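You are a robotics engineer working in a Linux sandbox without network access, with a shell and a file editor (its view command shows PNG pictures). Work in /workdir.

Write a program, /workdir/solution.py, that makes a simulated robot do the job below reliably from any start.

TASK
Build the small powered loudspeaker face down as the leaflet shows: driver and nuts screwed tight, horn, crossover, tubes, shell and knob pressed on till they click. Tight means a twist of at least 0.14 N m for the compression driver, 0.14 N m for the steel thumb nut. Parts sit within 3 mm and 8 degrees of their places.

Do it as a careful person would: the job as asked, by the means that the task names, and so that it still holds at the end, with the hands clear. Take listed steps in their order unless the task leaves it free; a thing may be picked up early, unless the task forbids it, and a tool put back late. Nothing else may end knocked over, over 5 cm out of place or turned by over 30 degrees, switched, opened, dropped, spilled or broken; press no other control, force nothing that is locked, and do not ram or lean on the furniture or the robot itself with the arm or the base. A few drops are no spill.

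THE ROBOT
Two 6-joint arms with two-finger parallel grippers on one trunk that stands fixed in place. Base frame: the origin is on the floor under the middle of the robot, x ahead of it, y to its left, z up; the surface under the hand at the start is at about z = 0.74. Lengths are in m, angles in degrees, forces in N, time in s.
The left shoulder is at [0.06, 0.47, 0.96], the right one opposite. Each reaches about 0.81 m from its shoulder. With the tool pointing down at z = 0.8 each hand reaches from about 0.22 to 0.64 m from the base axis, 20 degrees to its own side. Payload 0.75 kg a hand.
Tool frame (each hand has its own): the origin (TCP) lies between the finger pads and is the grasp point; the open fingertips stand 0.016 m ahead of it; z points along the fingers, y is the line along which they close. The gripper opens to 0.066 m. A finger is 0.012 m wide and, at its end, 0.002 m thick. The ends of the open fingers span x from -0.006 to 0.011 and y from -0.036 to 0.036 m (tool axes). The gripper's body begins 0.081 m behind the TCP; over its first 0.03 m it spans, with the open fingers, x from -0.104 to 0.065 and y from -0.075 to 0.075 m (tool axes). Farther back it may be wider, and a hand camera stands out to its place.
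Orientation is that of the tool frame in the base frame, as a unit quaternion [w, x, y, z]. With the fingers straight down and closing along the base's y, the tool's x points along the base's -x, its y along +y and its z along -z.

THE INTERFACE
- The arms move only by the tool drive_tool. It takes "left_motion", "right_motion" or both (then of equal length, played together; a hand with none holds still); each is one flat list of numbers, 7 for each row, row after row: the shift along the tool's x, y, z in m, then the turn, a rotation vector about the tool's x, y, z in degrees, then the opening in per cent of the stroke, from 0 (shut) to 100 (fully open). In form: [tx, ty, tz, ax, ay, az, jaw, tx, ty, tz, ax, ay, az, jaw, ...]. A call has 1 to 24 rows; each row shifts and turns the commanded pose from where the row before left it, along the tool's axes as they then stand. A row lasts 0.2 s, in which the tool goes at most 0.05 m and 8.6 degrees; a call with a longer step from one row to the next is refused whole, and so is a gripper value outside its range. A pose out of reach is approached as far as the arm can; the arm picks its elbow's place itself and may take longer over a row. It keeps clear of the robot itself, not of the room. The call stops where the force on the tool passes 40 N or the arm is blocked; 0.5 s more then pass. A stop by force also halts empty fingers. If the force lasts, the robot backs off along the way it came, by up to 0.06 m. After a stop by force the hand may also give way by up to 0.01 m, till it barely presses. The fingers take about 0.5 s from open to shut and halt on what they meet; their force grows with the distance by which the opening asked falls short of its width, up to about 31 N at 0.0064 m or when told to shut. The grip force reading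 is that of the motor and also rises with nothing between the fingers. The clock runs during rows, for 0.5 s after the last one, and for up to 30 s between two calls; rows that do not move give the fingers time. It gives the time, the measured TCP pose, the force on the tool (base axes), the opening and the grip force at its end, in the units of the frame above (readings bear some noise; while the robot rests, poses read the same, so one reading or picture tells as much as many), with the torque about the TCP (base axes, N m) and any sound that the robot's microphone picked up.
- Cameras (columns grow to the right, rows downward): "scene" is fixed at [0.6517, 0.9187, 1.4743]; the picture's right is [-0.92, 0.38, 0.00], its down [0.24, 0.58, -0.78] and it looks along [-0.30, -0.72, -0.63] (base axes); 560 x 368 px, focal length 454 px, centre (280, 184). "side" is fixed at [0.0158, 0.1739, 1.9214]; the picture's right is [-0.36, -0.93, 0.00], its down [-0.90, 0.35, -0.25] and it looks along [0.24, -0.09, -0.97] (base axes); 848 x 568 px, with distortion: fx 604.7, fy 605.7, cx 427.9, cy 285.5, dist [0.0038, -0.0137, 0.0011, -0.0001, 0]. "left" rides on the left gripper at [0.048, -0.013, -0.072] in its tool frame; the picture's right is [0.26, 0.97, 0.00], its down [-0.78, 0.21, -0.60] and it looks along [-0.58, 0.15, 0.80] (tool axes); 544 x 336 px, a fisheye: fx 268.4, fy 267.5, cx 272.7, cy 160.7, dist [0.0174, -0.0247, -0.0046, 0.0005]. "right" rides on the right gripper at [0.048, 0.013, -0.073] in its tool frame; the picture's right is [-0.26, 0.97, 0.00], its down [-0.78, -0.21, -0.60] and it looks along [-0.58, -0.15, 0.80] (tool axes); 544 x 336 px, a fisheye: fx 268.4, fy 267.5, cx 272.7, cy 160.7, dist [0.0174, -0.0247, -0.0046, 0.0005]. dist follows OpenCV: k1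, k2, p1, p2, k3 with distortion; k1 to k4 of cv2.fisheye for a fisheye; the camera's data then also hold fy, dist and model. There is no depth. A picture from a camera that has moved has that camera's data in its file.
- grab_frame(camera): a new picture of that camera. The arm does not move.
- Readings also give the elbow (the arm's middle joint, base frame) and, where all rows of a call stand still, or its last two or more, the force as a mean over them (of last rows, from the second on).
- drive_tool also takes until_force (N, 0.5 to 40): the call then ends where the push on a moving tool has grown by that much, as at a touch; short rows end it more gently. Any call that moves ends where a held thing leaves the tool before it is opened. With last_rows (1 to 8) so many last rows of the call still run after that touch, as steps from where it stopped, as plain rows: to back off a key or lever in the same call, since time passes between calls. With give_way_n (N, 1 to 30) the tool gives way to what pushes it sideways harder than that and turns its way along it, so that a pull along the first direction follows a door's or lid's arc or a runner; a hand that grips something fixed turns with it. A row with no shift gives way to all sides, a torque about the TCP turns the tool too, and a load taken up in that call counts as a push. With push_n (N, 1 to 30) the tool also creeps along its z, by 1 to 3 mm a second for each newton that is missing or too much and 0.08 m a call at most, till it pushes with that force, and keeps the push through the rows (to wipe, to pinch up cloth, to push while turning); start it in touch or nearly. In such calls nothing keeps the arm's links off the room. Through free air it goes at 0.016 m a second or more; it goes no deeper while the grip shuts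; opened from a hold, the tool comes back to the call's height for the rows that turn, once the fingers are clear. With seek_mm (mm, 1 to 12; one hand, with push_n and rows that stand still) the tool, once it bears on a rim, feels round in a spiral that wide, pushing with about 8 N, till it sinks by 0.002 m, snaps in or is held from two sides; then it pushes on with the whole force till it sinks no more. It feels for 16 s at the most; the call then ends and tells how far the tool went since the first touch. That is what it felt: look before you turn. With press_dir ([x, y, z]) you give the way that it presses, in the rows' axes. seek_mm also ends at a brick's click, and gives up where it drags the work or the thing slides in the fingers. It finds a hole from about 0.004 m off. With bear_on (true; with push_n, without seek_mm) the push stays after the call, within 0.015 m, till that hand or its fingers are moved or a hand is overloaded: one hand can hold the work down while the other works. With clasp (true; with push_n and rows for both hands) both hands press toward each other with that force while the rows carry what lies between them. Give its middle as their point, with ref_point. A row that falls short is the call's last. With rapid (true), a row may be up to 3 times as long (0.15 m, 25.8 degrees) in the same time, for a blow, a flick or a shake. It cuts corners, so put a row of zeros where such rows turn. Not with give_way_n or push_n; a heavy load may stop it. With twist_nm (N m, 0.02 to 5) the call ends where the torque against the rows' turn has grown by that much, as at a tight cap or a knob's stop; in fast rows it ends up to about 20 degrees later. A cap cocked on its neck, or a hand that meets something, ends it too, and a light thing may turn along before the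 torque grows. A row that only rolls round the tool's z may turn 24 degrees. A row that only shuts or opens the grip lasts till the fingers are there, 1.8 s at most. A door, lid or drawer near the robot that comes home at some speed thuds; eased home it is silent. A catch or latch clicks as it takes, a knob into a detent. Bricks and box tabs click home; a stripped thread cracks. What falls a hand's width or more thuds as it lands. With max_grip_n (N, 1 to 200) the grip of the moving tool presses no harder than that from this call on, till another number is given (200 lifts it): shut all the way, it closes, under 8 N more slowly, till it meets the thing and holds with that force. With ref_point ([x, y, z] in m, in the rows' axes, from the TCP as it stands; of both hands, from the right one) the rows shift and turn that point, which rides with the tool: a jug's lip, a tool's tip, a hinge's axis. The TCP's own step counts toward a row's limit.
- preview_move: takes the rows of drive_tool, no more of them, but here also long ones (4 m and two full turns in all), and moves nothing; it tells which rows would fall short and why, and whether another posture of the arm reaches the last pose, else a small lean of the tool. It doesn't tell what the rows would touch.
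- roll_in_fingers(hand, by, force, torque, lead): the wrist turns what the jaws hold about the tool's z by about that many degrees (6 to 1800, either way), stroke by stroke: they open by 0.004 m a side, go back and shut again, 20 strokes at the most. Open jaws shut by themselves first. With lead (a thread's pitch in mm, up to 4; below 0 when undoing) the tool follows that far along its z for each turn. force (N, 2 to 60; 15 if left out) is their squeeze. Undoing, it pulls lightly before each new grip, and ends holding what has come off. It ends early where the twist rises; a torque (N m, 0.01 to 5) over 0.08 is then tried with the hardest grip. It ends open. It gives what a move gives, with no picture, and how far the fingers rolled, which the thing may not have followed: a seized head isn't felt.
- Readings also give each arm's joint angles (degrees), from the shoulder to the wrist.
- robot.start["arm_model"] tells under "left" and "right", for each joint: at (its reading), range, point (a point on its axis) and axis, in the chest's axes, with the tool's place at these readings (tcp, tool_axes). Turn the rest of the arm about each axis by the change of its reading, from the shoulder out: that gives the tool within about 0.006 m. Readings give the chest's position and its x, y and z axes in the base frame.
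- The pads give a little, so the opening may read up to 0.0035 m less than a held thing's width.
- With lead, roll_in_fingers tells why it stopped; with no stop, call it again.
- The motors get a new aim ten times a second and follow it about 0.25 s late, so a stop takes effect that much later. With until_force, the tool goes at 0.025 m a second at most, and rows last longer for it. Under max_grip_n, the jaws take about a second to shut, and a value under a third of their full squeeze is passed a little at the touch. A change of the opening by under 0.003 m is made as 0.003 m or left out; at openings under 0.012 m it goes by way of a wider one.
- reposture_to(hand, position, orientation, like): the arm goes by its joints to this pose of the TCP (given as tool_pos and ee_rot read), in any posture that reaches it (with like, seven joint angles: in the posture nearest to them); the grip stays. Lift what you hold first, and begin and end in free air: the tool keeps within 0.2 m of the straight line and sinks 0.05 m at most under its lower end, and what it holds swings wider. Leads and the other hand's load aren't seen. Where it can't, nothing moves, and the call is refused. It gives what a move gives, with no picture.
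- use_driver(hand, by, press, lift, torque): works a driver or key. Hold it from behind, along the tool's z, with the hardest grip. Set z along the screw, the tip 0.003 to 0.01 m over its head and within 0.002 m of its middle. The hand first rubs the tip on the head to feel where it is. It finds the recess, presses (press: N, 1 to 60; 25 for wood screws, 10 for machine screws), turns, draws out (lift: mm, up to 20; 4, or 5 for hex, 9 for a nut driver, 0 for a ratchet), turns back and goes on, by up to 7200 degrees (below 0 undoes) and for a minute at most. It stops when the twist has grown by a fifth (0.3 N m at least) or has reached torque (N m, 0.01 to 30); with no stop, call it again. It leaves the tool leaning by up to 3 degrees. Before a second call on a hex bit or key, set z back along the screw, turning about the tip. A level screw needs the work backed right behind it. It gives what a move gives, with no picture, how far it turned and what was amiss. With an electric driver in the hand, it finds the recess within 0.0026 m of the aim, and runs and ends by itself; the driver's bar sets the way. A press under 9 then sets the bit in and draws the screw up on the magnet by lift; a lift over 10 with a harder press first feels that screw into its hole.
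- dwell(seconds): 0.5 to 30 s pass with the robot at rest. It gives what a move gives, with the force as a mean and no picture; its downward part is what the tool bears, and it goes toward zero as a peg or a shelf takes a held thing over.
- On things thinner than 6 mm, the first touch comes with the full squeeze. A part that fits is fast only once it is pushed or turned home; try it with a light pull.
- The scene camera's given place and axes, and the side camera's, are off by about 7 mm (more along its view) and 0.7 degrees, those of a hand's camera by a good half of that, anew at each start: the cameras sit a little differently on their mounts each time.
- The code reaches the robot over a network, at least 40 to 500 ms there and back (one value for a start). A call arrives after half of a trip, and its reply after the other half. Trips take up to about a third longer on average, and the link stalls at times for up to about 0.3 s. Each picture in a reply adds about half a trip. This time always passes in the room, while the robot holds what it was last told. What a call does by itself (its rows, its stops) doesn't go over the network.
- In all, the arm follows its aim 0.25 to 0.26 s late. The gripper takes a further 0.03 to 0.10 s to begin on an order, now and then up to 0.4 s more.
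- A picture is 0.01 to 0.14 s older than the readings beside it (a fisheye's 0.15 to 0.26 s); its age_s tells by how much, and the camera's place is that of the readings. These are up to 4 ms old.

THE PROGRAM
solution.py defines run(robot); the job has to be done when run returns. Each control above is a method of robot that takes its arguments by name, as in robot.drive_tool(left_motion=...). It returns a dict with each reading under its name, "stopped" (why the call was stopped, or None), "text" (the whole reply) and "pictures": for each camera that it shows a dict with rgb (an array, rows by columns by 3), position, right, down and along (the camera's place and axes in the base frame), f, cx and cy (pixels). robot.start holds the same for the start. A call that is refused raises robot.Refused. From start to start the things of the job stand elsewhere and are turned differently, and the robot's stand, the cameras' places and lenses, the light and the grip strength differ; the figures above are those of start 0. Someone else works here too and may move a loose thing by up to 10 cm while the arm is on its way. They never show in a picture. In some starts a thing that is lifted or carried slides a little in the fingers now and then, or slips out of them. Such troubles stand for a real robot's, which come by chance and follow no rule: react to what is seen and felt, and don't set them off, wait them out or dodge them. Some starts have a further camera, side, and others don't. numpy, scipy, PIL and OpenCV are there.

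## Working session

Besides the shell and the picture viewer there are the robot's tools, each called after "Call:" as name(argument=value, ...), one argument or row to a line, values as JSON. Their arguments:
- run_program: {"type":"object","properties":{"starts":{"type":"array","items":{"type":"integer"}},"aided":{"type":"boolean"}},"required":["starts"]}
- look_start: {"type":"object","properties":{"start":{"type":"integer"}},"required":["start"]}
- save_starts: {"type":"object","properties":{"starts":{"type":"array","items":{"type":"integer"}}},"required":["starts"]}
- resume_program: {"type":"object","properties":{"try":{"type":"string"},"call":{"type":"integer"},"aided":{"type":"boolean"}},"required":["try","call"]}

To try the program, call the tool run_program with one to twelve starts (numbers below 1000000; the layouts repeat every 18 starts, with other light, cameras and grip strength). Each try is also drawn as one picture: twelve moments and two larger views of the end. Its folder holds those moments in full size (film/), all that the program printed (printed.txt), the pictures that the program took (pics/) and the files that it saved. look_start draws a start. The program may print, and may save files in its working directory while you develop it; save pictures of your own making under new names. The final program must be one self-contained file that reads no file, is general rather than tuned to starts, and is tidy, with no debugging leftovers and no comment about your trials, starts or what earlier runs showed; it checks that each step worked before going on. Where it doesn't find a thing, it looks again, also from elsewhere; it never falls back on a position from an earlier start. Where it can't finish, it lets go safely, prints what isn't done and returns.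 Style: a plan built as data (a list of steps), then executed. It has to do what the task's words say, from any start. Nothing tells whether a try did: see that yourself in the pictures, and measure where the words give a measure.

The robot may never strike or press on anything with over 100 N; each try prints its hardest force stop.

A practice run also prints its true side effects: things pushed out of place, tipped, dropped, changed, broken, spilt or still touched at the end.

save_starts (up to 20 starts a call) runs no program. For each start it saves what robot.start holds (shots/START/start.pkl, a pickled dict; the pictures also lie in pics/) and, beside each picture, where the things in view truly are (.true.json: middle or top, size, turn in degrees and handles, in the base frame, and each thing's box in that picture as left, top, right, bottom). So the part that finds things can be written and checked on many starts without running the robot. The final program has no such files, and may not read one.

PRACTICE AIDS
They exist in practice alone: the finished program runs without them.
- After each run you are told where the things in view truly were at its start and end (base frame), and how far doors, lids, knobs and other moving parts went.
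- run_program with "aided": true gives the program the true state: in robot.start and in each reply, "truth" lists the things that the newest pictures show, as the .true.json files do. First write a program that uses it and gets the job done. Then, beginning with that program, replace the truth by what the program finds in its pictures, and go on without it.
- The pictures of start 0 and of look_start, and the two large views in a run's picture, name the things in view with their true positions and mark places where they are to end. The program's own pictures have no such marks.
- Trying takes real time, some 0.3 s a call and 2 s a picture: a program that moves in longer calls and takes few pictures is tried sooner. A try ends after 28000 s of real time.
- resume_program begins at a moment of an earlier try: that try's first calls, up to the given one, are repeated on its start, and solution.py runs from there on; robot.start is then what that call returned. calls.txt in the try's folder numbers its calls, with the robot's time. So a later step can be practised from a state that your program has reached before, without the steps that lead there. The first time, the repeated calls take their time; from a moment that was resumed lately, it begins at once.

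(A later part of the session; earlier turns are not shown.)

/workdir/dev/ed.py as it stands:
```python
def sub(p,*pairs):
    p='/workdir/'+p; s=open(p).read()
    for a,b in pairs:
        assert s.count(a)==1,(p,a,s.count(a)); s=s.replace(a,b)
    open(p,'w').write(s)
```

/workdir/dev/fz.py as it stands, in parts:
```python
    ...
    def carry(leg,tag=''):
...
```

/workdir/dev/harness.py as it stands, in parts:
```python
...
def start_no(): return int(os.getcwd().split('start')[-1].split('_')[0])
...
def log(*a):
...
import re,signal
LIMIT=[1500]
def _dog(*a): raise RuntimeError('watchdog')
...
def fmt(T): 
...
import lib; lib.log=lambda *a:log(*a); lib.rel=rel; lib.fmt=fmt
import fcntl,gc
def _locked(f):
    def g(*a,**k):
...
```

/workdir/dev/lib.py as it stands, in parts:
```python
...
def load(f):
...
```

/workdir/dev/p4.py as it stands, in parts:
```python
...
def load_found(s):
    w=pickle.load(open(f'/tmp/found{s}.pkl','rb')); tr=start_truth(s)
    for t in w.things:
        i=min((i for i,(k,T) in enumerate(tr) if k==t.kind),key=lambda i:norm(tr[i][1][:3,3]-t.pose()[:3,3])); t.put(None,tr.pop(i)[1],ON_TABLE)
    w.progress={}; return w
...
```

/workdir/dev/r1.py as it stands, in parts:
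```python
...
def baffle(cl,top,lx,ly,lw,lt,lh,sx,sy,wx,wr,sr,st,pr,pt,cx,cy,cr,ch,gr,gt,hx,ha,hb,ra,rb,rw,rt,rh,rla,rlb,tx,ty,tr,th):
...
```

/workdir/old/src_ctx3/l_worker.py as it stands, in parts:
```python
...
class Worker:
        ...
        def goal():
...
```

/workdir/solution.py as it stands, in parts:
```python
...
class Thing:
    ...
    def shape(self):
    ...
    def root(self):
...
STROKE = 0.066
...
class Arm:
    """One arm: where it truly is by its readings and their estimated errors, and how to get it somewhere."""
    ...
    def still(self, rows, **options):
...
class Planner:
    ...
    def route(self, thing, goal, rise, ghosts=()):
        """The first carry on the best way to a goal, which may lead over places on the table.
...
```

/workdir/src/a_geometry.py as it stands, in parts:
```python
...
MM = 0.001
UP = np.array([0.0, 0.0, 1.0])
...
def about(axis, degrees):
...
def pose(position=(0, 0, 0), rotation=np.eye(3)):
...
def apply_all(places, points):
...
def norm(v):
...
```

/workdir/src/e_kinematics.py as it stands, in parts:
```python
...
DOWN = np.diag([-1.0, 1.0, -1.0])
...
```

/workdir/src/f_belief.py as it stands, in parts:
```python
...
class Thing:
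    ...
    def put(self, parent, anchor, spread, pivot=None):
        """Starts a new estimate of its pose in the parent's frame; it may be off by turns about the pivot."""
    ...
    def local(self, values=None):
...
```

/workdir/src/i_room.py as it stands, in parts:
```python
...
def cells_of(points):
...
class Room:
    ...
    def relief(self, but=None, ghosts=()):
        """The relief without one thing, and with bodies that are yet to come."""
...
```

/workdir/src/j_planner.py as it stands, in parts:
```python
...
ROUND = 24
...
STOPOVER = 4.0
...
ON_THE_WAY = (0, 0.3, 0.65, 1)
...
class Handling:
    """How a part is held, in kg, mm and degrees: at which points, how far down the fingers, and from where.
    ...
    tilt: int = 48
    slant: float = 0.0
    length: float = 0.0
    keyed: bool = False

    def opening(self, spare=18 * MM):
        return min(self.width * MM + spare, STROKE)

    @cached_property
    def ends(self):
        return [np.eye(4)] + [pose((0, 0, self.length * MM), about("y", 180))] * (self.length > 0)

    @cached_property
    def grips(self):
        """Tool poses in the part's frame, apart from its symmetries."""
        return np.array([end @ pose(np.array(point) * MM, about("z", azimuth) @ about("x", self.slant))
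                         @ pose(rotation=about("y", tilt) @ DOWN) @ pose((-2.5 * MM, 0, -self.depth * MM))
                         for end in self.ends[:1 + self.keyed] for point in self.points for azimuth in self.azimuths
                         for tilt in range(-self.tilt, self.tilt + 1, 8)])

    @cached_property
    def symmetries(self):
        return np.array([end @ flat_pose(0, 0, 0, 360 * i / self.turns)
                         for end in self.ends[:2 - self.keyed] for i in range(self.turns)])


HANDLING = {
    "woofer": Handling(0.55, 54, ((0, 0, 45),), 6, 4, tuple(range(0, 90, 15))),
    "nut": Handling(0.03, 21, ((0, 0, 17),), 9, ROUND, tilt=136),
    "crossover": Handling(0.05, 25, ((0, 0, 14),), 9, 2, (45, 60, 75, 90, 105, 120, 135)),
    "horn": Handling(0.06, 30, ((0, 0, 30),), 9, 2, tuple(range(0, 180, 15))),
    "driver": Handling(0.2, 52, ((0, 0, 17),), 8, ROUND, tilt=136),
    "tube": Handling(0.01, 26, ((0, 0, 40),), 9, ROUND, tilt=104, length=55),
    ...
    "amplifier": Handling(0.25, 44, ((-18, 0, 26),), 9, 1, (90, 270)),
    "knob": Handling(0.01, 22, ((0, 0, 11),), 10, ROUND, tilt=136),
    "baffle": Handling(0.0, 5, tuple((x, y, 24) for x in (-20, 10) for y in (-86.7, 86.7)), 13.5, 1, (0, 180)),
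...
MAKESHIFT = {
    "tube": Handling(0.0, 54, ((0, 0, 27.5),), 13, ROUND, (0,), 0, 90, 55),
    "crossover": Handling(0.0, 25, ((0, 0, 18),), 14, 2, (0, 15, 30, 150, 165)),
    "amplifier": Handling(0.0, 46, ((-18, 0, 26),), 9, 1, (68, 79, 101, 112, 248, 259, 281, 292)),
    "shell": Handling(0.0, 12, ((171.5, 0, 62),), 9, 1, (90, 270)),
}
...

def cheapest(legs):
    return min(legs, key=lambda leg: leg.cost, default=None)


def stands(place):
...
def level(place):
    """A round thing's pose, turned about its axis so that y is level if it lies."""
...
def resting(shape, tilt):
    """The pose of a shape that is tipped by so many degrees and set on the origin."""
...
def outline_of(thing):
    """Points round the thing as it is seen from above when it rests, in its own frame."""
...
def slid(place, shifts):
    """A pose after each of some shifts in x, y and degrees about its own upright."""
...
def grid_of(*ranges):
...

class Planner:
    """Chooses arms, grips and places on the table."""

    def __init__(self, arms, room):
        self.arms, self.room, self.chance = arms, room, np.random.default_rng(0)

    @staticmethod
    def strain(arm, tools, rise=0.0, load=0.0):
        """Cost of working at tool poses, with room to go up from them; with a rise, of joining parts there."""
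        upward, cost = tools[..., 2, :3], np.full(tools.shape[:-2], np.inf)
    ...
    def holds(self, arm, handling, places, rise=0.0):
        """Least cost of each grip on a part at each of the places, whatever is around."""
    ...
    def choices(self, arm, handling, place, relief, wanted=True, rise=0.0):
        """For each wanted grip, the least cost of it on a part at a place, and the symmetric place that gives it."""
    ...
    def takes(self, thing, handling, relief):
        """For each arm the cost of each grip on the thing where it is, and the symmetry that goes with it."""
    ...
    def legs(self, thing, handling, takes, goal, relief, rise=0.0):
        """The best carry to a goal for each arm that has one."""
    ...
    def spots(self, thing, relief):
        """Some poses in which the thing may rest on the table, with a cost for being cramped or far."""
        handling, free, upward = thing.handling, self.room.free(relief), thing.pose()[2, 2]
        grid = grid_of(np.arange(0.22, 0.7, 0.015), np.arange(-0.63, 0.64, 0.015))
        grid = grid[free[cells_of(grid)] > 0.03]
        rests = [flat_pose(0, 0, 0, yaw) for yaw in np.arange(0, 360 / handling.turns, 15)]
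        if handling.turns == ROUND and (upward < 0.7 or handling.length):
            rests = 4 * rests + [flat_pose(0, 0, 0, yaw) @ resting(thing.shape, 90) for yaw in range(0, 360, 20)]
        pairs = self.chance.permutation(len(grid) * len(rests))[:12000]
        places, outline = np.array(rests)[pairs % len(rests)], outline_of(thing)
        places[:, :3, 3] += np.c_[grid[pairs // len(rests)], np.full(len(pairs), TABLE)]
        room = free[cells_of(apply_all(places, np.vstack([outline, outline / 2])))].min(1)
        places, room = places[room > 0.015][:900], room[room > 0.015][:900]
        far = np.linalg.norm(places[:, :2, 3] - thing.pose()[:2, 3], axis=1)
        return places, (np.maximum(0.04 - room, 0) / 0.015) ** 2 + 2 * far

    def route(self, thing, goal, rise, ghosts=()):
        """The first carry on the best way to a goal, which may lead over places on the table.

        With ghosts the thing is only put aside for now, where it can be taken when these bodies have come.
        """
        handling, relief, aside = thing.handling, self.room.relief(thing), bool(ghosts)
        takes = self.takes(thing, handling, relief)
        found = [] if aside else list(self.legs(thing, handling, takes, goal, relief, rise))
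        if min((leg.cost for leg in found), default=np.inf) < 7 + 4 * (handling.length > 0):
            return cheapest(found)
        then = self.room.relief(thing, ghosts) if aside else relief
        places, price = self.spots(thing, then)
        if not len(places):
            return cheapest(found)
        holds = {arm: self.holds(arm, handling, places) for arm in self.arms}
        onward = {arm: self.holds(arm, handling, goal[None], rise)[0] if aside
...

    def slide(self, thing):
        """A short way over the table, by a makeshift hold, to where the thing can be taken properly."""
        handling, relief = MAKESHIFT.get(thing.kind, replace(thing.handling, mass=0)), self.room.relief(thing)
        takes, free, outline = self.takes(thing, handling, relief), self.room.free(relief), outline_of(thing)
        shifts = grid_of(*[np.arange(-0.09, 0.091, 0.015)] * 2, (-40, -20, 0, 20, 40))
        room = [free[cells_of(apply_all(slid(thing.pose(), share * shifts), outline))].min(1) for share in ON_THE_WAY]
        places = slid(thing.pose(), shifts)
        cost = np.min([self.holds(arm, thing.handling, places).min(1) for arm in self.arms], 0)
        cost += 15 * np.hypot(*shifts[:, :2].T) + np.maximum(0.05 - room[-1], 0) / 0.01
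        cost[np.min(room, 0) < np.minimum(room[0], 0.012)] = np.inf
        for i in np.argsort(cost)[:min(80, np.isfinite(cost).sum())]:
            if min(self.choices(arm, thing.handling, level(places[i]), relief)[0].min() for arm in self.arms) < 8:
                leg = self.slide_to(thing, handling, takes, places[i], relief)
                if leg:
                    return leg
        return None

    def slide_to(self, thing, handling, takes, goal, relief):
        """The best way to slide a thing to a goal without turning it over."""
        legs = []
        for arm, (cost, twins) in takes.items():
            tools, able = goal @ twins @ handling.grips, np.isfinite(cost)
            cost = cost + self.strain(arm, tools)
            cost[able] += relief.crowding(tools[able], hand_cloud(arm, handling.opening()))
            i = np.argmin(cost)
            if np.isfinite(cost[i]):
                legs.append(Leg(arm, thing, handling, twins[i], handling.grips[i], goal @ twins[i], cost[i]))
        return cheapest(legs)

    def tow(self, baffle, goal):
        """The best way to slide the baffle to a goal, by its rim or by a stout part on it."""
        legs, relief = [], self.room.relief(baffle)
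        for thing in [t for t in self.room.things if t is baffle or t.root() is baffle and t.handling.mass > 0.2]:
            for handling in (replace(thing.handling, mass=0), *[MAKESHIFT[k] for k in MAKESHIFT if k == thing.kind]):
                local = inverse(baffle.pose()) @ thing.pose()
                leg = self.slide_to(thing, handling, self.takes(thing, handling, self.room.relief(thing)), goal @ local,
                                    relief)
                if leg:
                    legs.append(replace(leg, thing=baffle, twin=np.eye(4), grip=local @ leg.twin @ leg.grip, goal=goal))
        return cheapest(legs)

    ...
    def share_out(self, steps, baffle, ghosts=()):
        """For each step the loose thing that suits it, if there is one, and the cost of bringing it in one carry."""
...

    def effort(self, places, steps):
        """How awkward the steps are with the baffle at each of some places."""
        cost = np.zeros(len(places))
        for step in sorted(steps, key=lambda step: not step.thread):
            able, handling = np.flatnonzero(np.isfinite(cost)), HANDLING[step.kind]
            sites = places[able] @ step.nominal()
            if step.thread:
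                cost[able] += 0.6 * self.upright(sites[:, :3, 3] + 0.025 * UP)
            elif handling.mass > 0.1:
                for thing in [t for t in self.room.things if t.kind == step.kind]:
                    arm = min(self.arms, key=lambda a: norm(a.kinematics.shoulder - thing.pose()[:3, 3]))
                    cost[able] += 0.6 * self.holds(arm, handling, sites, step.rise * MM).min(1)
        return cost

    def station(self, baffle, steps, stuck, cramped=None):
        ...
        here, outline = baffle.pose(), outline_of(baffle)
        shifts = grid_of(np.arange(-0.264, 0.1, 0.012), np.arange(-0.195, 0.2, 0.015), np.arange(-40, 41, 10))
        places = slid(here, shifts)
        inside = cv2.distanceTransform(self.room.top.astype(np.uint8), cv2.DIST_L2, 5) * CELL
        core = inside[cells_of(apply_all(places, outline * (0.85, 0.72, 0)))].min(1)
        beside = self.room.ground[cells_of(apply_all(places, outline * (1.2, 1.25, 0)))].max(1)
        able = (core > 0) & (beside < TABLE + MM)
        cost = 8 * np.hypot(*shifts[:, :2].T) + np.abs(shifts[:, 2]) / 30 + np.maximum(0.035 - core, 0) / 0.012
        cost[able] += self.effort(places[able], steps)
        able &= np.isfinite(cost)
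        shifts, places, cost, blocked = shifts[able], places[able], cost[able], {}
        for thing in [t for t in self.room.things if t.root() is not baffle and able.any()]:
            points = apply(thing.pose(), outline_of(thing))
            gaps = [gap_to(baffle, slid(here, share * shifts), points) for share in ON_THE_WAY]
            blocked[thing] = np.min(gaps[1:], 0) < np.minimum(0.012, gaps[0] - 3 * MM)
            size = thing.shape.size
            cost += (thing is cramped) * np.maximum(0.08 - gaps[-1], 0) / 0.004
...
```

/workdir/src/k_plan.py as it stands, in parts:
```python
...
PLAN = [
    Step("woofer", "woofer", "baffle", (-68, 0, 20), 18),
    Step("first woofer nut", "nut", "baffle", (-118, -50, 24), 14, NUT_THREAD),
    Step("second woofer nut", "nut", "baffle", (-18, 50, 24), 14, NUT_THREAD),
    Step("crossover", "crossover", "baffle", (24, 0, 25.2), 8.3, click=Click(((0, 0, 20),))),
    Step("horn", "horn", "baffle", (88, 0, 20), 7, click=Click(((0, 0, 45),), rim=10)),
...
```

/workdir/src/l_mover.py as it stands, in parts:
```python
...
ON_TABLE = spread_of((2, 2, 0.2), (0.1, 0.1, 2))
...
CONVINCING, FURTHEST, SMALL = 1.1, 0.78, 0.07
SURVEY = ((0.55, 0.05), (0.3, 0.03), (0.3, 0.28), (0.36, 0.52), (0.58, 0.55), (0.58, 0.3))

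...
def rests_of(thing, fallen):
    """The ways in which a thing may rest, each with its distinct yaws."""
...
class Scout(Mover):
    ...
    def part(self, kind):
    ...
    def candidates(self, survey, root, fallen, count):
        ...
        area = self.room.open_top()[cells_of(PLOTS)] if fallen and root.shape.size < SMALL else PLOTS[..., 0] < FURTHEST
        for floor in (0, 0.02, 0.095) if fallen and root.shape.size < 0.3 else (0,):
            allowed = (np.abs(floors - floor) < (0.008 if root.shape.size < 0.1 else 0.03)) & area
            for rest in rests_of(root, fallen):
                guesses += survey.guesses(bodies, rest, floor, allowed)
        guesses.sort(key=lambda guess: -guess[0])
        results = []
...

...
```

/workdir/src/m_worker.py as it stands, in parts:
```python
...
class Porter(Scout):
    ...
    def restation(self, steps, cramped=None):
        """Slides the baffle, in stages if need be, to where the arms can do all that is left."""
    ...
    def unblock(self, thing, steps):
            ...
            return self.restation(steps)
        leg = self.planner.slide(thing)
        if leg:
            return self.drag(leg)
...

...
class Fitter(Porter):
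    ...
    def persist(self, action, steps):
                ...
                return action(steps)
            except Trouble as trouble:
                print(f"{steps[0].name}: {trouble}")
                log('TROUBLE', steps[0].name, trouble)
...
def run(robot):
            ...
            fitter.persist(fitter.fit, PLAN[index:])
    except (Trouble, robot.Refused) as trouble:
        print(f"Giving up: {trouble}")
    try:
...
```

View /workdir/view/a.png

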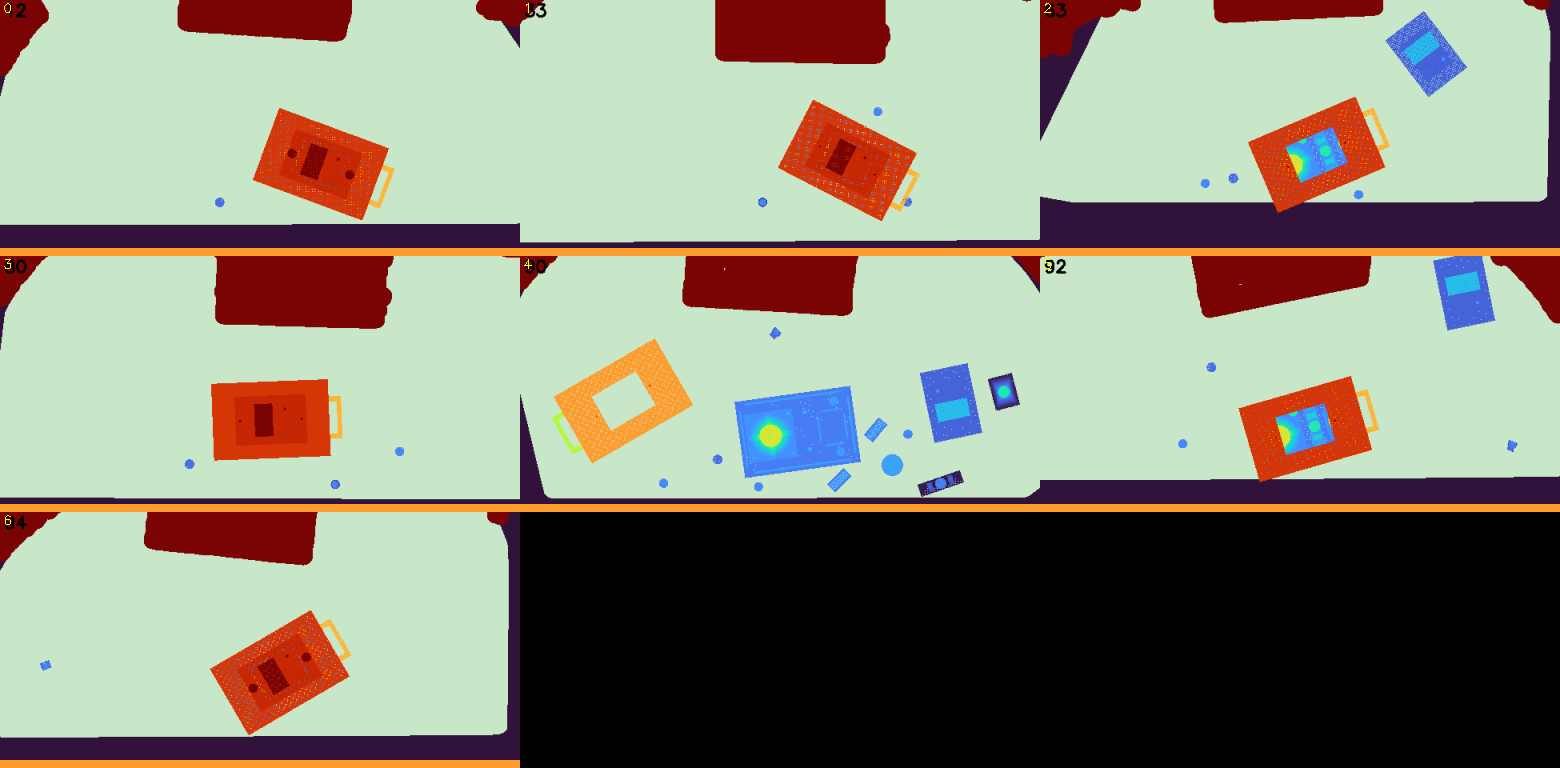

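```bash
cd /workdir/dev; cat > q1.py <<'E'
from p4 import *
for s in (12,94):
    w=pickle.load(open(f'/tmp/fz{s}.pkl','rb')); P=w.planner; t=w.part('knob'); st=PLAN[-1]; goal=w.part('amplifier').pose()@st.local(); h=t.handling
    print(s,fmt(t.pose()),fmt(goal)); relief=w.room.relief(t)
    tilts=np.arange(-136,137,8)
    for a in w.arms:
        c=P.choices(a,h,goal,relief,rise=st.rise*MM)[0]; print(a.hand,'goal',dict(zip(tilts[np.isfinite(c)],c[np.isfinite(c)].round(1))))
        c=P.takes(t,h,relief)[a][0]; print(a.hand,'take',dict(zip(tilts[np.isfinite(c)],c[np.isfinite(c)].round(1))))
    places,price=P.spots(t,relief); H={a:P.holds(a,h,places) for a in w.arms}; up=np.array([stands(p) for p in places])
    for a in w.arms: print(a.hand,'upright',tilts[np.isfinite(H[a][up]).any(0)],'lying',tilts[np.isfinite(H[a][~up]).any(0)])
    both=np.max([H[a].min(1) for a in w.arms],0)+price
    for i in np.argsort(both)[:6]: print(fmt(places[i]),both[i].round(1),[P.choices(a,h,places[i],relief)[0].min().round(1) for a in w.arms])
E
python3 q1.py 2>&1 | sed 's/np.int64//g; s/np.float64//g; s/[()]//g'
```

```text
12 293.1,149.6,740.0 yaw 16.6 tilt 0.0 400.6,-146.3,858.3 yaw -110.3 tilt 0.0
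left goal {}
left take {-40: 2.4, -32: 1.7, -24: 1.1, -16: 0.5, -8: 0.2, 0: 0.0, 8: 0.2, 16: 0.6, 24: 0.9, 32: 1.6, 40: 2.4}
right goal {-48: 8.8, -40: 6.9, -32: 2.9, -24: 1.3, -16: 0.7, -8: 0.2, 0: 0.1, 8: 0.2, 16: 0.7, 24: 1.6, 32: 4.0, 40: 7.0, 48: 8.6}
right take {}
left upright [-40 -32 -24 -16  -8   0   8  16  24  32  40] lying []
right upright [-40 -32 -24 -16  -8   0   8  16  24  32  40] lying []
295.0,60.0,740.0 yaw 0.0 tilt 0.0 0.5 [1.7, 3.2]
280.0,45.0,740.0 yaw 0.0 tilt 0.0 0.6 [inf, inf]
280.0,75.0,740.0 yaw 0.0 tilt 0.0 0.7 [4.6, inf]
280.0,0.0,740.0 yaw 0.0 tilt 0.0 0.7 [inf, inf]
280.0,90.0,740.0 yaw 0.0 tilt 0.0 0.8 [2.2, inf]
310.0,105.0,740.0 yaw 0.0 tilt 0.0 0.9 [0.6, inf]
94 407.5,581.5,751.0 yaw 20.1 tilt 90.0 438.3,-18.5,858.3 yaw -59.7 tilt 0.0
left goal {-40: 4.8, -32: 2.5, -24: 1.4, -16: 2.0, 16: 3.1, 24: 2.4, 32: 3.3, 40: 7.0}
left take {-104: 1.1, -96: 0.1, -88: 0.1, -80: 0.3, -72: 0.5, -64: 0.8, -56: 1.4, -48: 2.2}
right goal {-48: 6.6, -40: 4.5, -32: 2.8, -24: 1.6, -16: 1.1, -8: 2.3, 8: 2.0, 16: 0.9, 24: 1.6, 32: 2.8, 40: 4.4}
right take {}
left upright [-40 -32 -24 -16  -8   0   8  16  24  32  40] lying [-128 -120 -112 -104  -96  -88  -80  -72  -64  -56  -48   48   56   64   72   80   88   96  104  112  120  128]
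right upright [-40 -32 -24 -16  -8   0   8  16  24  32  40] lying [-128 -120 -112 -104  -96  -88  -80  -72  -64  -56  -48   48   56   64   72   80   88   96  104  112  120  128]
295.0,-105.0,740.0 yaw 0.0 tilt 0.0 2.3 [inf, inf]
293.5,-126.6,751.0 yaw -80.0 tilt 90.0 2.8 [inf, inf]
280.0,150.0,740.0 yaw 0.0 tilt 0.0 2.8 [inf, inf]
296.5,173.4,751.0 yaw -100.0 tilt 90.0 3.3 [6.5, inf]
310.0,-120.0,740.0 yaw 0.0 tilt 0.0 3.3 [inf, 1.8]
303.0,-92.9,751.0 yaw 160.0 tilt 90.0 3.9 [inf, inf]
```

```bash
cd /workdir; cp -r src old/src_ctx7a; python3 - <<'E'
import sys; sys.path.insert(0,'dev')
from ed import sub
s=open('src/j_planner.py').read()
a=s.index('        found = [] if aside else list('); b=s.index('    def slide(self, thing):')
sub('src/j_planner.py',(s[a:b],'''        direct = None if aside else cheapest(self.legs(thing, handling, takes, goal, relief, rise))
        limit = direct.cost - 1 if direct else np.inf
        if limit < 6 + 4 * (handling.length > 0):
            return direct
        then = self.room.relief(thing, ghosts) if aside else relief
        places, price = self.spots(thing, then)
        if not len(places):
            return direct

        def among(things, place, up=0.0):
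            return np.hstack([self.choices(arm, handling, place, things, rise=up)[0] for arm in self.arms])

        def in_the_open(some, up=0.0):
            return np.hstack([self.holds(arm, handling, some, up) for arm in self.arms])

        first = np.hstack([takes[arm][0] for arm in self.arms])
        last = in_the_open(goal[None], rise)[0] if aside else among(relief, goal, rise)
        lay, unchecked = in_the_open(places), np.ones(len(places), bool)
        pick = lay.copy()
        for doubt in (*np.arange(0.5, 12, 0.1), np.inf):
            cost, stops = stopovers(first, lay, pick, last, price + STOPOVER + np.where(unchecked, doubt, 0), aside)
            if cost >= limit:
                break
            if not unchecked[stops].any():
                return replace(cheapest(self.legs(thing, handling, takes, places[stops[0]], relief)), last=False)
            for i in [i for i in stops if unchecked[i]]:
                lay[i], unchecked[i] = among(relief, places[i]), False
                pick[i] = among(then, places[i]) if aside else lay[i]
        return direct

'''),
('''class Planner:
''','''def stopovers(first, lay, pick, last, price, may_stay):
    """The cheapest chain of places that leads from the first grips to the last, with its cost.

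    For each place and grip, lay and pick are the costs of setting the thing down there and of taking it again.
    """
    onward = last
    for _ in range(4):
        later = (pick + onward).min(1) + price
        onward = np.minimum(last, (lay + later[:, None]).min(0))
    total = (first + lay).min(1) + np.minimum(later, price + 60 if may_stay else np.inf)
    stops = [np.argmin(total)]
    for _ in range(3):
        grip = np.argmin(pick[stops[-1]] + onward)
        if onward[grip] < last[grip]:
            stops.append(np.argmin(lay[:, grip] + later))
    return total.min(), stops


class Planner:
'''),
('"knob": Handling(0.01, 22, ((0, 0, 11),), 10,','"knob": Handling(0.01, 22, ((0, 0, 12),), 10,'),
('''    "crossover": Handling(0.0, 25,''','''    "nut": Handling(0.0, 22, ((0, 0, 11),), 13, ROUND, (0,), 0, 90),
    "knob": Handling(0.0, 17, ((0, 0, 8.5),), 13, ROUND, (0,), 0, 90),
    "crossover": Handling(0.0, 25,'''),
('''for yaw in range(0, 360, 20)]
''','''for yaw in range(0, 360, 20)]
            rests += 4 * [resting(thing.shape, 180)] * (upward < -0.7)
'''),
('''    def effort(self, places, steps):
        """How awkward the steps are with the baffle at each of some places."""
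''','''    def effort(self, places, steps, cramped):
        """How awkward the steps are with the baffle at each of some places.

        Heavy things, and one that is cramped, are to come in one carry.
        """
'''),
('''            elif handling.mass > 0.1:
                for thing in [t for t in self.room.things if t.kind == step.kind]:
                    arm = min(self.arms, key=lambda a: norm(a.kinematics.shoulder - thing.pose()[:3, 3]))
                    cost[able] += 0.6 * self.holds(arm, handling, sites, step.rise * MM).min(1)
''','''            for thing in [t for t in self.room.things if t.kind == step.kind]:
                if handling.mass > 0.1 and not step.thread or thing is cramped and step is steps[0]:
                    arm = min(self.arms, key=lambda a: norm(a.kinematics.shoulder - thing.pose()[:3, 3]))
                    cost[able] += 0.6 * self.holds(arm, handling, sites, step.rise * MM).min(1)
'''),
('self.effort(places[able], steps)','self.effort(places[able], steps, cramped)'),
('''        handling, relief = MAKESHIFT.get(thing.kind, replace(thing.handling, mass=0)), self.room.relief(thing)
''','''        handling, relief = MAKESHIFT.get(thing.kind, replace(thing.handling, mass=0)), self.room.relief(thing)
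'''),
('''        cost[np.min(room, 0) < np.minimum(room[0], 0.012)] = np.inf
''','''        cost[(np.min(room, 0) < np.minimum(room[0], 0.012)) | (np.abs(shifts) < MM).all(1)] = np.inf
'''))
sub('src/m_worker.py',
('''        leg = self.planner.slide(thing)
        if leg:''','''        takes = self.planner.takes(thing, thing.handling, self.room.relief(thing))
        if any(cost.min() < 8 for cost, _ in takes.values()):
            return self.restation(steps, thing)
        leg = self.planner.slide(thing)
        if leg:'''))
E
cd dev; timeout 570 python3 fz.py 2 12 94 33 80 90 13 31 49 | cut -c1-700
```

```text
12 12 CRASH  ghosts)
  File "/workdir/src/j_planner.py", line 234, in route
    places, price = self.spots(thing, then)
                    ~~~~~~~~~~^^^^^^^^^^^^^
  File "/workdir/src/j_planner.py", line 213, in spots
    rests += 4 * [resting(thing.shape, 180)] * (upward < -0.7)
             ~~~~~~~~~~~~~~~~~~~~~~~~~~~~~~~~^~~~~~~~~~~~~~~~~
TypeError: can't multiply sequence by non-int of type 'numpy.bool'
 5s | horR0/0>
94 4 CRASH  ghosts)
  File "/workdir/src/j_planner.py", line 234, in route
    places, price = self.spots(thing, then)
                    ~~~~~~~~~~^^^^^^^^^^^^^
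  File "/workdir/src/j_planner.py", line 213, in spots
    rests += 4 * [resting(thing.shape, 180)] * (upward < -0.7)
             ~~~~~~~~~~~~~~~~~~~~~~~~~~~~~~~~^~~~~~~~~~~~~~~~~
TypeError: can't multiply sequence by non-int of type 'numpy.bool'
 12s | wooR16/16> horR0/0> nutL0/0> nutR0/0> [drop knob (389.1,139.2,751.0) yaw 164.4 tilt 90.0]
33 15 CRASH  ghosts)
  File "/workdir/src/j_planner.py", line 234, in route
    places, price = self.spots(thing, then)
                    ~~~~~~~~~~^^^^^^^^^^^^^
  File "/workdir/src/j_planner.py", line 213, in spots
    rests += 4 * [resting(thing.shape, 180)] * (upward < -0.7)
             ~~~~~~~~~~~~~~~~~~~~~~~~~~~~~~~~^~~~~~~~~~~~~~~~~
TypeError: can't multiply sequence by non-int of type 'numpy.bool'
 16s | [move woofer (458.6,-178.5,740.0) yaw -91.0 tilt 0.0] [move woofer (526.3,-161.9,740.0) yaw -91.0 tilt 0.0] horR0/0>
80 8 CRASH se * MM)
  File "/workdir/src/j_planner.py", line 234, in route
    places, price = self.spots(thing, then)
                    ~~~~~~~~~~^^^^^^^^^^^^^
  File "/workdir/src/j_planner.py", line 213, in spots
    rests += 4 * [resting(thing.shape, 180)] * (upward < -0.7)
             ~~~~~~~~~~~~~~~~~~~~~~~~~~~~~~~~^~~~~~~~~~~~~~~~~
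TypeError: can't multiply sequence by non-int of type 'numpy.bool'
 13s | nutL0/0> ~bafL0/0 wooR32/32 nutL0/0 (l320) nutL8/8 (l319) croR8/8 horR0/0 driR0/0 (r319) tubR42/48
90 0 CRASH se * MM)
  File "/workdir/src/j_planner.py", line 234, in route
    places, price = self.spots(thing, then)
                    ~~~~~~~~~~^^^^^^^^^^^^^
  File "/workdir/src/j_planner.py", line 213, in spots
    rests += 4 * [resting(thing.shape, 180)] * (upward < -0.7)
             ~~~~~~~~~~~~~~~~~~~~~~~~~~~~~~~~^~~~~~~~~~~~~~~~~
TypeError: can't multiply sequence by non-int of type 'numpy.bool'
 15s | wooR0/0> horR0/0> nutR0/0> ~bafL0/0 wooR16/16 [drop nut (596.9,68.9,750.5) yaw -44.2 tilt 90.0]
13 13 CRASH se * MM)
  File "/workdir/src/j_planner.py", line 234, in route
    places, price = self.spots(thing, then)
                    ~~~~~~~~~~^^^^^^^^^^^^^
  File "/workdir/src/j_planner.py", line 213, in spots
    rests += 4 * [resting(thing.shape, 180)] * (upward < -0.7)
             ~~~~~~~~~~~~~~~~~~~~~~~~~~~~~~~~^~~~~~~~~~~~~~~~~
TypeError: can't multiply sequence by non-int of type 'numpy.bool'
 21s | wooR0/0> horR0/0> nutR0/0> knoR0/0> ~bafL8/8 wooR8/8 nutL0/0 (l330) [move nut (309.8,114.6,740.0) yaw -54.6 tilt 0.0] nutL24/24 (r319) ~croR8/8 croR24/24 horR0/0 driR0/0 (r330)
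31 13 CRASH se * MM)
  File "/workdir/src/j_planner.py", line 234, in route
    places, price = self.spots(thing, then)
                    ~~~~~~~~~~^^^^^^^^^^^^^
  File "/workdir/src/j_planner.py", line 213, in spots
    rests += 4 * [resting(thing.shape, 180)] * (upward < -0.7)
             ~~~~~~~~~~~~~~~~~~~~~~~~~~~~~~~~^~~~~~~~~~~~~~~~~
TypeError: can't multiply sequence by non-int of type 'numpy.bool'
 21s | wooR8/8> horR0/0> nutR0/0> knoR8/8> ~bafL0/0 wooR8/8 nutL0/0 (l330) nutR8/8 (r319) [move crossover (226.2,-372.8,740.0) yaw -7.3 tilt 0.0] croR32/32 [drop horn (371.3,-527.8,740.0) yaw -13.2 tilt 0.0] horR0/0 driR0/0 (r330)
49 13 CRASH se * MM)
  File "/workdir/src/j_planner.py", line 234, in route
    places, price = self.spots(thing, then)
                    ~~~~~~~~~~^^^^^^^^^^^^^
  File "/workdir/src/j_planner.py", line 213, in spots
    rests += 4 * [resting(thing.shape, 180)] * (upward < -0.7)
             ~~~~~~~~~~~~~~~~~~~~~~~~~~~~~~~~^~~~~~~~~~~~~~~~~
TypeError: can't multiply sequence by non-int of type 'numpy.bool'
 23s | wooR8/8> horR0/0> nutR0/0> knoR0/0> ~bafL0/0 wooR8/8 nutL0/0 (l330) nutL16/16 (r109) ~croR8/8 ~croR8/8 [move crossover (234.0,-369.5,740.0) yaw 172.4 tilt 0.0] croR24/24 horR0/0 driR0/0 (r320)
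```

```bash
cd /workdir; python3 - <<'E'
import sys; sys.path.insert(0,'dev')
from ed import sub
sub('src/j_planner.py',('''            rests += 4 * [resting(thing.shape, 180)] * (upward < -0.7)
''','''            rests += 4 * [resting(thing.shape, 180)] if upward < -0.7 else []
'''))
E
cd dev; timeout 570 python3 fz.py 2 12 94 33 80 90 13 31 49 | sed -E 's/\([lr][0-9]+\) //g; s/(\.[0-9])//g' | cut -c1-600
```

```text
12 12 ok 42s | horR0/0> tubR42/48> nutL0/0> [drop nut (318,83,750) yaw -18 tilt 90] wooR16/16> horR0/0> driR0/0> tubR42/48> nutR16/16> ~bafL8/8 wooR0/0 nutL0/0 nutR0/0 croR0/0 [move horn (303,-482,740) yaw -166 tilt 0] horR0/0 driR0/0 tubR0/0 tubR0/0 nutL14/14> sheL16/16 [move amplifier (626,-290,740) yaw -54 tilt 0] ampR8/8 nutL24/24 nutL42/48 knoL16/16> knoR16/16
94 4 FAIL volume knob: the knob does not get to its site 75s | wooR16/16> horR0/0> nutL0/0> nutR0/0> [drop knob (389,139,751) yaw 164 tilt 90] knoL18/18> ~bafL8/8 wooR16/16 nutR16/16 nutL8/8 croR8/8 horR0/0 driR0/0 [move tube (323,-201,753) yaw 78 tilt 90] [move tube (373,-196,753) yaw 78 tilt 90] tubR42/48> tubR16/16 tubR16/16> tubR48/42> tubR50/40> tubR16/16 tubR42/48 sheL8/8 ampR16/16 nutL0/0 nutR8/8 ~bafR24/24 ~bafL8/8 !the knob does not get to its site! !the knob does not get to its site! !the knob does not get to its site!
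33 15 FAIL first plate nut: there is no way to bring the nut 46s | [move woofer (458,-178,740) yaw -91 tilt 0] [move woofer (526,-161,740) yaw -91 tilt 0] horR0/0> tubL2/2> [drop nut (293,92,762) yaw 0 tilt 180] wooR0/0> nutR0/0> ~bafL0/0 wooR16/16 nutL0/0 nutR8/8 croR0/0 horR0/0 driR0/0 tubR42/48 tubR48/42> tubR50/40 tubL42/48> tubL24/24 knoR0/0> sheL8/8 ampR8/8 ~bafR8/8 !there is no way to bring the nut! !there is no way to bring the nut! !there is no way to bring the nut!
90 0 FAIL first woofer nut: there is no way to bring the nut 23s | wooR0/0> horR0/0> nutR0/0> ~bafL0/0 wooR16/16 [drop nut (596,68,750) yaw -44 tilt 90] !there is no way to bring the nut! !there is no way to bring the nut!
80 8 FAIL first plate nut: there is no way to bring the nut 64s | nutL0/0> ~bafL0/0 wooR32/32 nutL0/0 nutL8/8 croR8/8 horR0/0 driR0/0 tubR42/48 tubR42/48> tubR0/0 tubR48/42> tubR42/48> tubR0/0 [drop nut (227,-139,762) yaw 0 tilt 180] nutR0/0> knoL0/0> sheL0/0 [move amplifier (565,-384,740) yaw -176 tilt 0] [move amplifier (627,-358,740) yaw -176 tilt 0] ~ampR16/16 ampR8/8> ampR24/24 nutR8/8> !there is no way to bring the nut! !there is no way to bring the nut! !there is no way to bring the nut!
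13 13 ok 30s | wooR0/0> horR0/0> nutR0/0> knoR0/0> ~bafL8/8 wooR8/8 nutL0/0 [move nut (309,114,740) yaw -54 tilt 0] nutL24/24 ~croR8/8 croR24/24 horR0/0 driR0/0 tubR2/2> tubR50/40 tubR2/2> tubR42/48 tubR48/42> [move tube (313,-457,753) yaw 100 tilt 90] tubR42/48 sheL8/8 [drop amplifier (462,-374,740) yaw -90 tilt 0] ampR8/8 nutL16/16 nutR8/8 knoR0/0
31 13 ok 31s | wooR8/8> horR0/0> nutR0/0> knoR8/8> ~bafL0/0 wooR8/8 nutL0/0 nutR8/8 [move crossover (226,-372,740) yaw -7 tilt 0] croR32/32 [drop horn (371,-527,740) yaw -13 tilt 0] horR0/0 driR0/0 tubR2/2> tubR50/40 [move tube (203,-56,753) yaw 98 tilt 90] tubR14/14> tubR42/48> tubR0/0 tubR48/42> tubR42/48 sheL8/8 ampR0/0 nutL8/8 nutR0/0 knoR8/8
49 13 ok 39s | wooR8/8> horR0/0> nutR0/0> knoR0/0> ~bafL0/0 wooR8/8 nutL0/0 nutL16/16 ~croR8/8 ~croR8/8 [move crossover (234,-369,740) yaw 172 tilt 0] croR24/24 horR0/0 driR0/0 [move tube (312,-517,753) yaw 110 tilt 90] tubR2/2> tubR50/40 tubR40/50> tubR50/40 tubR14/14> tubR42/48> tubR0/0 tubR48/42> tubR42/48 nutL8/8> sheL8/8 ampR0/0 nutL16/16 nutR0/0 knoR0/0
```

```bash
cd /workdir/dev; cat > q1.py <<'E'
from p4 import *
for s,kind in ((94,'knob'),(33,'nut'),(90,'nut')):
    w=pickle.load(open(f'/tmp/fz{s}.pkl','rb')); P=w.planner; st=[x for x in PLAN if x not in w.done][0]
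    t=min((t for t in w.things if t.kind==kind and not t.parent),key=lambda t:t.pose()[2,2]); goal=w.part(st.base).pose()@st.local(); h=t.handling
    print(s,fmt(t.pose()),fmt(goal)); relief=w.room.relief(t)
    tilts=np.arange(-136,137,8)
    for a in w.arms:
        c=P.choices(a,h,goal,relief,rise=st.rise*MM)[0]; print(a.hand,'goal',tilts[np.isfinite(c)])
        c=P.takes(t,h,relief)[a][0]; print(a.hand,'take',tilts[np.isfinite(c)], 'makeshift',P.takes(t,MAKESHIFT[kind],relief)[a][0])
    places,price=P.spots(t,relief); H={a:P.holds(a,h,places) for a in w.arms}; up=places[:,2,2]
    for a in w.arms[:1]: print(a.hand,'upright',tilts[np.isfinite(H[a][up>.7]).any(0)],'lying',tilts[np.isfinite(H[a][abs(up)<.7]).any(0)],'upside',tilts[np.isfinite(H[a][up<-.7]).any(0)])
    print([(x.name,fmt(v[0].pose()),v[1]) for x,v in P.share_out([x for x in PLAN if x not in w.done and x.kind==kind],w.baffle.pose()).items()])
E
python3 q1.py 2>&1 | sed 's/np.int64//g; s/np.float64//g; s/[()]//g'
```

```text
94 278.7,367.8,751.0 yaw -78.7 tilt 90.0 431.2,45.4,858.3 yaw -64.2 tilt 0.0
left goal [-40 -32 -24 -16  -8   0   8  16  24  32  40]
left take [-112 -104  -96  -88  -80  -72   56   64   72   80   88   96] makeshift [0.362]
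right goal [-48 -40 -32 -24 -16  16  24  32  40]
right take [] makeshift [inf]
left upright [-40 -32 -24 -16  -8   0   8  16  24  32  40] lying [-128 -120 -112 -104  -96  -88  -80  -72  -64  -56  -48   48   56   64   72   80   88   96  104  112  120  128] upside []
['volume knob', '278.7,367.8,751.0 yaw -78.7 tilt 90.0', 20.0]
33 293.2,92.4,762.0 yaw 0.0 tilt 180.0 405.0,-44.4,857.0 yaw -77.3 tilt 0.0
left goal [-48 -40 -32 -24 -16  16  24  32  40  48]
left take [] makeshift [inf]
right goal [-48 -40 -32 -24 -16  -8   0   8  16  24  32  40  48]
right take [] makeshift [inf]
left upright [-48 -40 -32 -24 -16  -8   0   8  16  24  32  40] lying [-112 -104  -96  -88  -80  -72  -64  -56  -48   64   72   80   88   96  104  112  120  128] upside []
['first plate nut', '293.2,92.4,762.0 yaw 0.0 tilt 180.0', 20.0, 'second plate nut', '249.4,-265.8,740.0 yaw 91.7 tilt 0.0', 0.05090841047024196]
90 596.9,68.9,750.5 yaw -44.2 tilt 90.0 293.2,114.8,764.0 yaw -82.1 tilt 0.0
left goal [-48 -40 -32 -24 -16  -8   0   8  16  24  32  40]
left take [] makeshift [inf]
right goal [-24 -16  16]
right take [] makeshift [inf]
left upright [-48 -40 -32 -24 -16  -8   0   8  16  24  32  40] lying [-112 -104  -96  -88  -80  -72  -64  -56  -48   64   72   80   88   96  104  112  120  128] upside []
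['first woofer nut', '596.9,68.9,750.5 yaw -44.2 tilt 90.0', 20.0, 'second woofer nut', '222.2,102.5,740.0 yaw -33.7 tilt 0.0', 1.1112304325992275, 'first plate nut', '230.8,339.8,740.0 yaw 61.8 tilt 0.0', 0.4282991068994854, 'second plate nut', '353.5,-271.0,740.0 yaw -177.4 tilt 0.0', 0.0003383023908957384]
```

```bash
cd /workdir; python3 - <<'E'
import sys; sys.path.insert(0,'dev')
from ed import sub
s=open('src/j_planner.py').read()
a=s.index('    @cached_property\n    def grips'); b=s.index('    @cached_property\n    def symmetries')
c=s.index('    def slide(self, thing):'); d=s.index('    def slide_to(')
sub('src/j_planner.py',(s[a:b],'''    @cached_property
    def grips(self):
        """Tool poses in the part's frame, apart from its symmetries; some are for when it has fallen on its head."""
        tilts = [(tilt, 0) for tilt in range(-self.tilt, self.tilt + 1, 8)]
        tilts += [(tilt, 7) for tilt in (-156, -132, 132, 156, 180) if self.tilt > 120]
        return np.array([end @ pose((point - lower * UP) * MM, about("z", azimuth) @ about("x", self.slant))
                         @ pose(rotation=about("y", tilt) @ DOWN) @ pose((-2.5 * MM, 0, -self.depth * MM))
                         for end in self.ends[:1 + self.keyed] for point in self.points for azimuth in self.azimuths
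                         for tilt, lower in tilts])

'''),
(s[c:d],'''    def slide(self, thing):
        """A short way over the table, by a makeshift hold, to where the thing can be taken properly."""
        relief, outline = self.room.relief(thing), outline_of(thing)
        handlings = [replace(thing.handling, mass=0, depth=13), *makeshifts(thing)]
        takes, free = [self.takes(thing, handling, relief) for handling in handlings], self.room.free(relief)
        shifts = grid_of(*[np.arange(-0.09, 0.091, 0.015)] * 2, (-40, -20, 0, 20, 40))
        room = [free[cells_of(apply_all(slid(thing.pose(), share * shifts), outline))].min(1) for share in ON_THE_WAY]
        places = slid(thing.pose(), shifts)
        cost = np.min([self.holds(arm, thing.handling, places).min(1) for arm in self.arms], 0)
        cost += 15 * np.hypot(*shifts[:, :2].T) + np.maximum(0.05 - room[-1], 0) / 0.01
        cost[(np.min(room, 0) < np.minimum(room[0], 0.012)) | (np.hypot(*shifts[:, :2].T) < 0.02)] = np.inf
        for i in np.argsort(cost)[:min(80, np.isfinite(cost).sum())]:
            if min(self.choices(arm, thing.handling, level(places[i]), relief)[0].min() for arm in self.arms) < 8:
                legs = [self.slide_to(thing, *way, places[i], relief) for way in zip(handlings, takes)]
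                if any(legs):
                    return cheapest(filter(None, legs))
        return None

'''),
('''*[MAKESHIFT[k] for k in MAKESHIFT if k == thing.kind]):''','''*makeshifts(thing)):'''),
('''def cheapest(legs):''','''def makeshifts(thing):
    return [MAKESHIFT[thing.kind]] if thing.kind in MAKESHIFT else []


def cheapest(legs):'''),
('9, ROUND, tilt=136','9, ROUND, tilt=128'),('8, ROUND, tilt=136','8, ROUND, tilt=128'),('10, ROUND, tilt=136','10, ROUND, tilt=128'))
sub('dev/p4.py',("t.put(None,tr.pop(i)[1],ON_TABLE)","t.put(None,tr.pop(i)[1],ON_TABLE); t.handling=HANDLING[t.kind]"))
E
cd dev; timeout 570 python3 fz.py 2 94 33 80 90 49 1 | sed -E 's/\([lr][0-9]+\) //g; s/(\.[0-9])//g' | cut -c1-600
```

```text
94 4 ok 28s | wooR16/16> horR0/0> nutL0/0> nutR0/0> [drop knob (389,139,751) yaw 164 tilt 90] knoL10/10> ~bafL8/8 wooR16/16 nutR16/16 nutL8/8 croR8/8 horR0/0 driR0/0 [move tube (323,-201,753) yaw 78 tilt 90] [move tube (373,-196,753) yaw 78 tilt 90] tubR42/48> tubR16/16 tubR16/16> tubR48/42> tubR50/40> tubR16/16 tubR42/48 sheL8/8 ampR16/16 nutL0/0 nutR8/8 knoL42/48> knoL24/24
33 15 ok 51s | [move woofer (458,-178,740) yaw -91 tilt 0] [move woofer (526,-161,740) yaw -91 tilt 0] horR0/0> tubL2/2> [drop nut (293,92,762) yaw 0 tilt 180] nutL0/0> nutR0/0> ~bafL0/0 wooR24/24 nutL48/42> nutL2/2> nutL42/48> nutL0/0 nutL0/0 croR8/8 horR0/0 driR0/0 tubL42/48 tubR42/48> tubR0/0 tubR48/42> tubR42/48 nutL8/8> knoR8/8> sheL0/0 ampR16/16 nutL8/8 nutR8/8 knoR16/16
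90 0 FAIL first woofer nut: there is no way to bring the nut 17s | wooR0/0> horR0/0> nutR0/0> ~bafL0/0 wooR16/16 [drop nut (596,68,750) yaw -44 tilt 90] [move nut (615,137,750) yaw -44 tilt 90] !there is no way to bring the nut! !there is no way to bring the nut!
80 8 ok 46s | nutL0/0> ~bafL0/0 wooR24/24 nutL0/0 nutL8/8 croR8/8 horR0/0 driR0/0 tubR42/48 tubR48/42> tubR42/48 tubR42/48 nutR0/0> nutR0/0> [drop knob (266,129,740) yaw -126 tilt 0] knoL0/0> sheL0/0 ampR24/24 [move nut (315,-158,740) yaw -88 tilt 0] [move nut (387,-219,740) yaw -88 tilt 0] nutR32/32 nutR0/0 knoL16/16
49 13 ok 24s | wooR8/8> horR0/0> nutR0/0> knoR8/8> ~bafL0/0 wooR8/8 nutL0/0 nutR8/8 ~croR8/8 ~croR0/0 [move crossover (234,-339,740) yaw 172 tilt 0] croR24/24 horR0/0 driR0/0 [move tube (312,-517,753) yaw 110 tilt 90] tubR2/2> tubR50/40 tubR48/42> tubR50/40 tubR14/14> tubR42/48> tubR0/0 tubR48/42> tubR42/48> tubR0/0 sheL8/8 ampR0/0 nutL8/8 nutR0/0 knoR8/8
1 1 ok 27s | nutL0/0> nutL16/16> ~bafL0/0 wooR16/16 nutR16/16 nutL0/0 [drop crossover (284,-457,740) yaw 175 tilt 0] croR0/0 [move horn (406,-210,740) yaw -158 tilt 0] horR0/0 driR0/0 ~tubR15/15 tubR18/18> tubR42/48> tubR8/8 tubR48/42> tubR42/48> tubR8/8 [move tube (231,-205,753) yaw -153 tilt 90] ~tubR30/30 tubR18/18> tubR42/48 tubR48/42> tubR42/48 nutR0/0> sheL0/0 ampR8/8 nutL8/8 nutR0/0 knoR16/16
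```

```bash
cd /workdir; python3 - <<'E'
import sys; sys.path.insert(0,'dev')
from ed import sub
sub('src/l_mover.py',('''        for floor in (0, 0.02, 0.095) if fallen and root.shape.size < 0.3 else (0,):
''','''        for floor in FLOORS if fallen and root.shape.size < 0.3 else (0,):
'''),
('''            for rest in rests_of(root, fallen):
''','''            for rest in rests_of(root, fallen) if allowed.sum() > 50 else ():
'''),
('''SURVEY = (''','''FLOORS = (0, 0.02, 0.093, 0.115)
SURVEY = ('''))
s=open('src/m_worker.py').read()
sub('src/m_worker.py',('''            except Trouble as trouble:
''','''            except (Trouble, self.eyes.robot.Refused, np.linalg.LinAlgError) as trouble:
'''),
('''    except (Trouble, robot.Refused) as trouble:
        print(f"Giving up''','''    except Exception as trouble:
        print(f"Giving up'''),
('''    except (Trouble, robot.Refused) as trouble:
        print(f"The hands''','''    except Exception as trouble:
        print(f"The hands'''))
sub('dev/harness.py',('LIMIT=[1500]','LIMIT=[2000]'),
('''import fcntl,gc
''','''DROP=[0,None]
_follow=Arm.follow
def follow(self,path,rest=0,**o):
    if DROP[0] and self.held and self.load and len(path)>9 and sys._getframe(3).f_code.co_name=='fly' and self.opening>.005:
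        if DROP[1] is None: DROP[1]=np.random.default_rng(start_no())
        if DROP[1].random()<DROP[0]:
            k=int(DROP[1].integers(3,len(path)-2)); _follow(self,path[:k]); log('INJECTED DROP',self.held.kind,fmt(self.held.pose()))
            self.grip(min(self.opening+.02,STROKE)); self.still(2); return self.grip(0)
    return _follow(self,path,rest,**o)
Arm.follow=follow
import fcntl,gc
'''))
E
python3 dev/build.py dev; sed -i 's/^def run/DROP[0]=.13\ndef run/' solution.py; cat solution.py
```

```text
import os,sys
os.environ["OMP_NUM_THREADS"]=os.environ["OPENBLAS_NUM_THREADS"]="1"
sys.path.insert(0,'/workdir/dev')
from harness import *
DROP[0]=.13
def run(robot): dev_run(robot)
```

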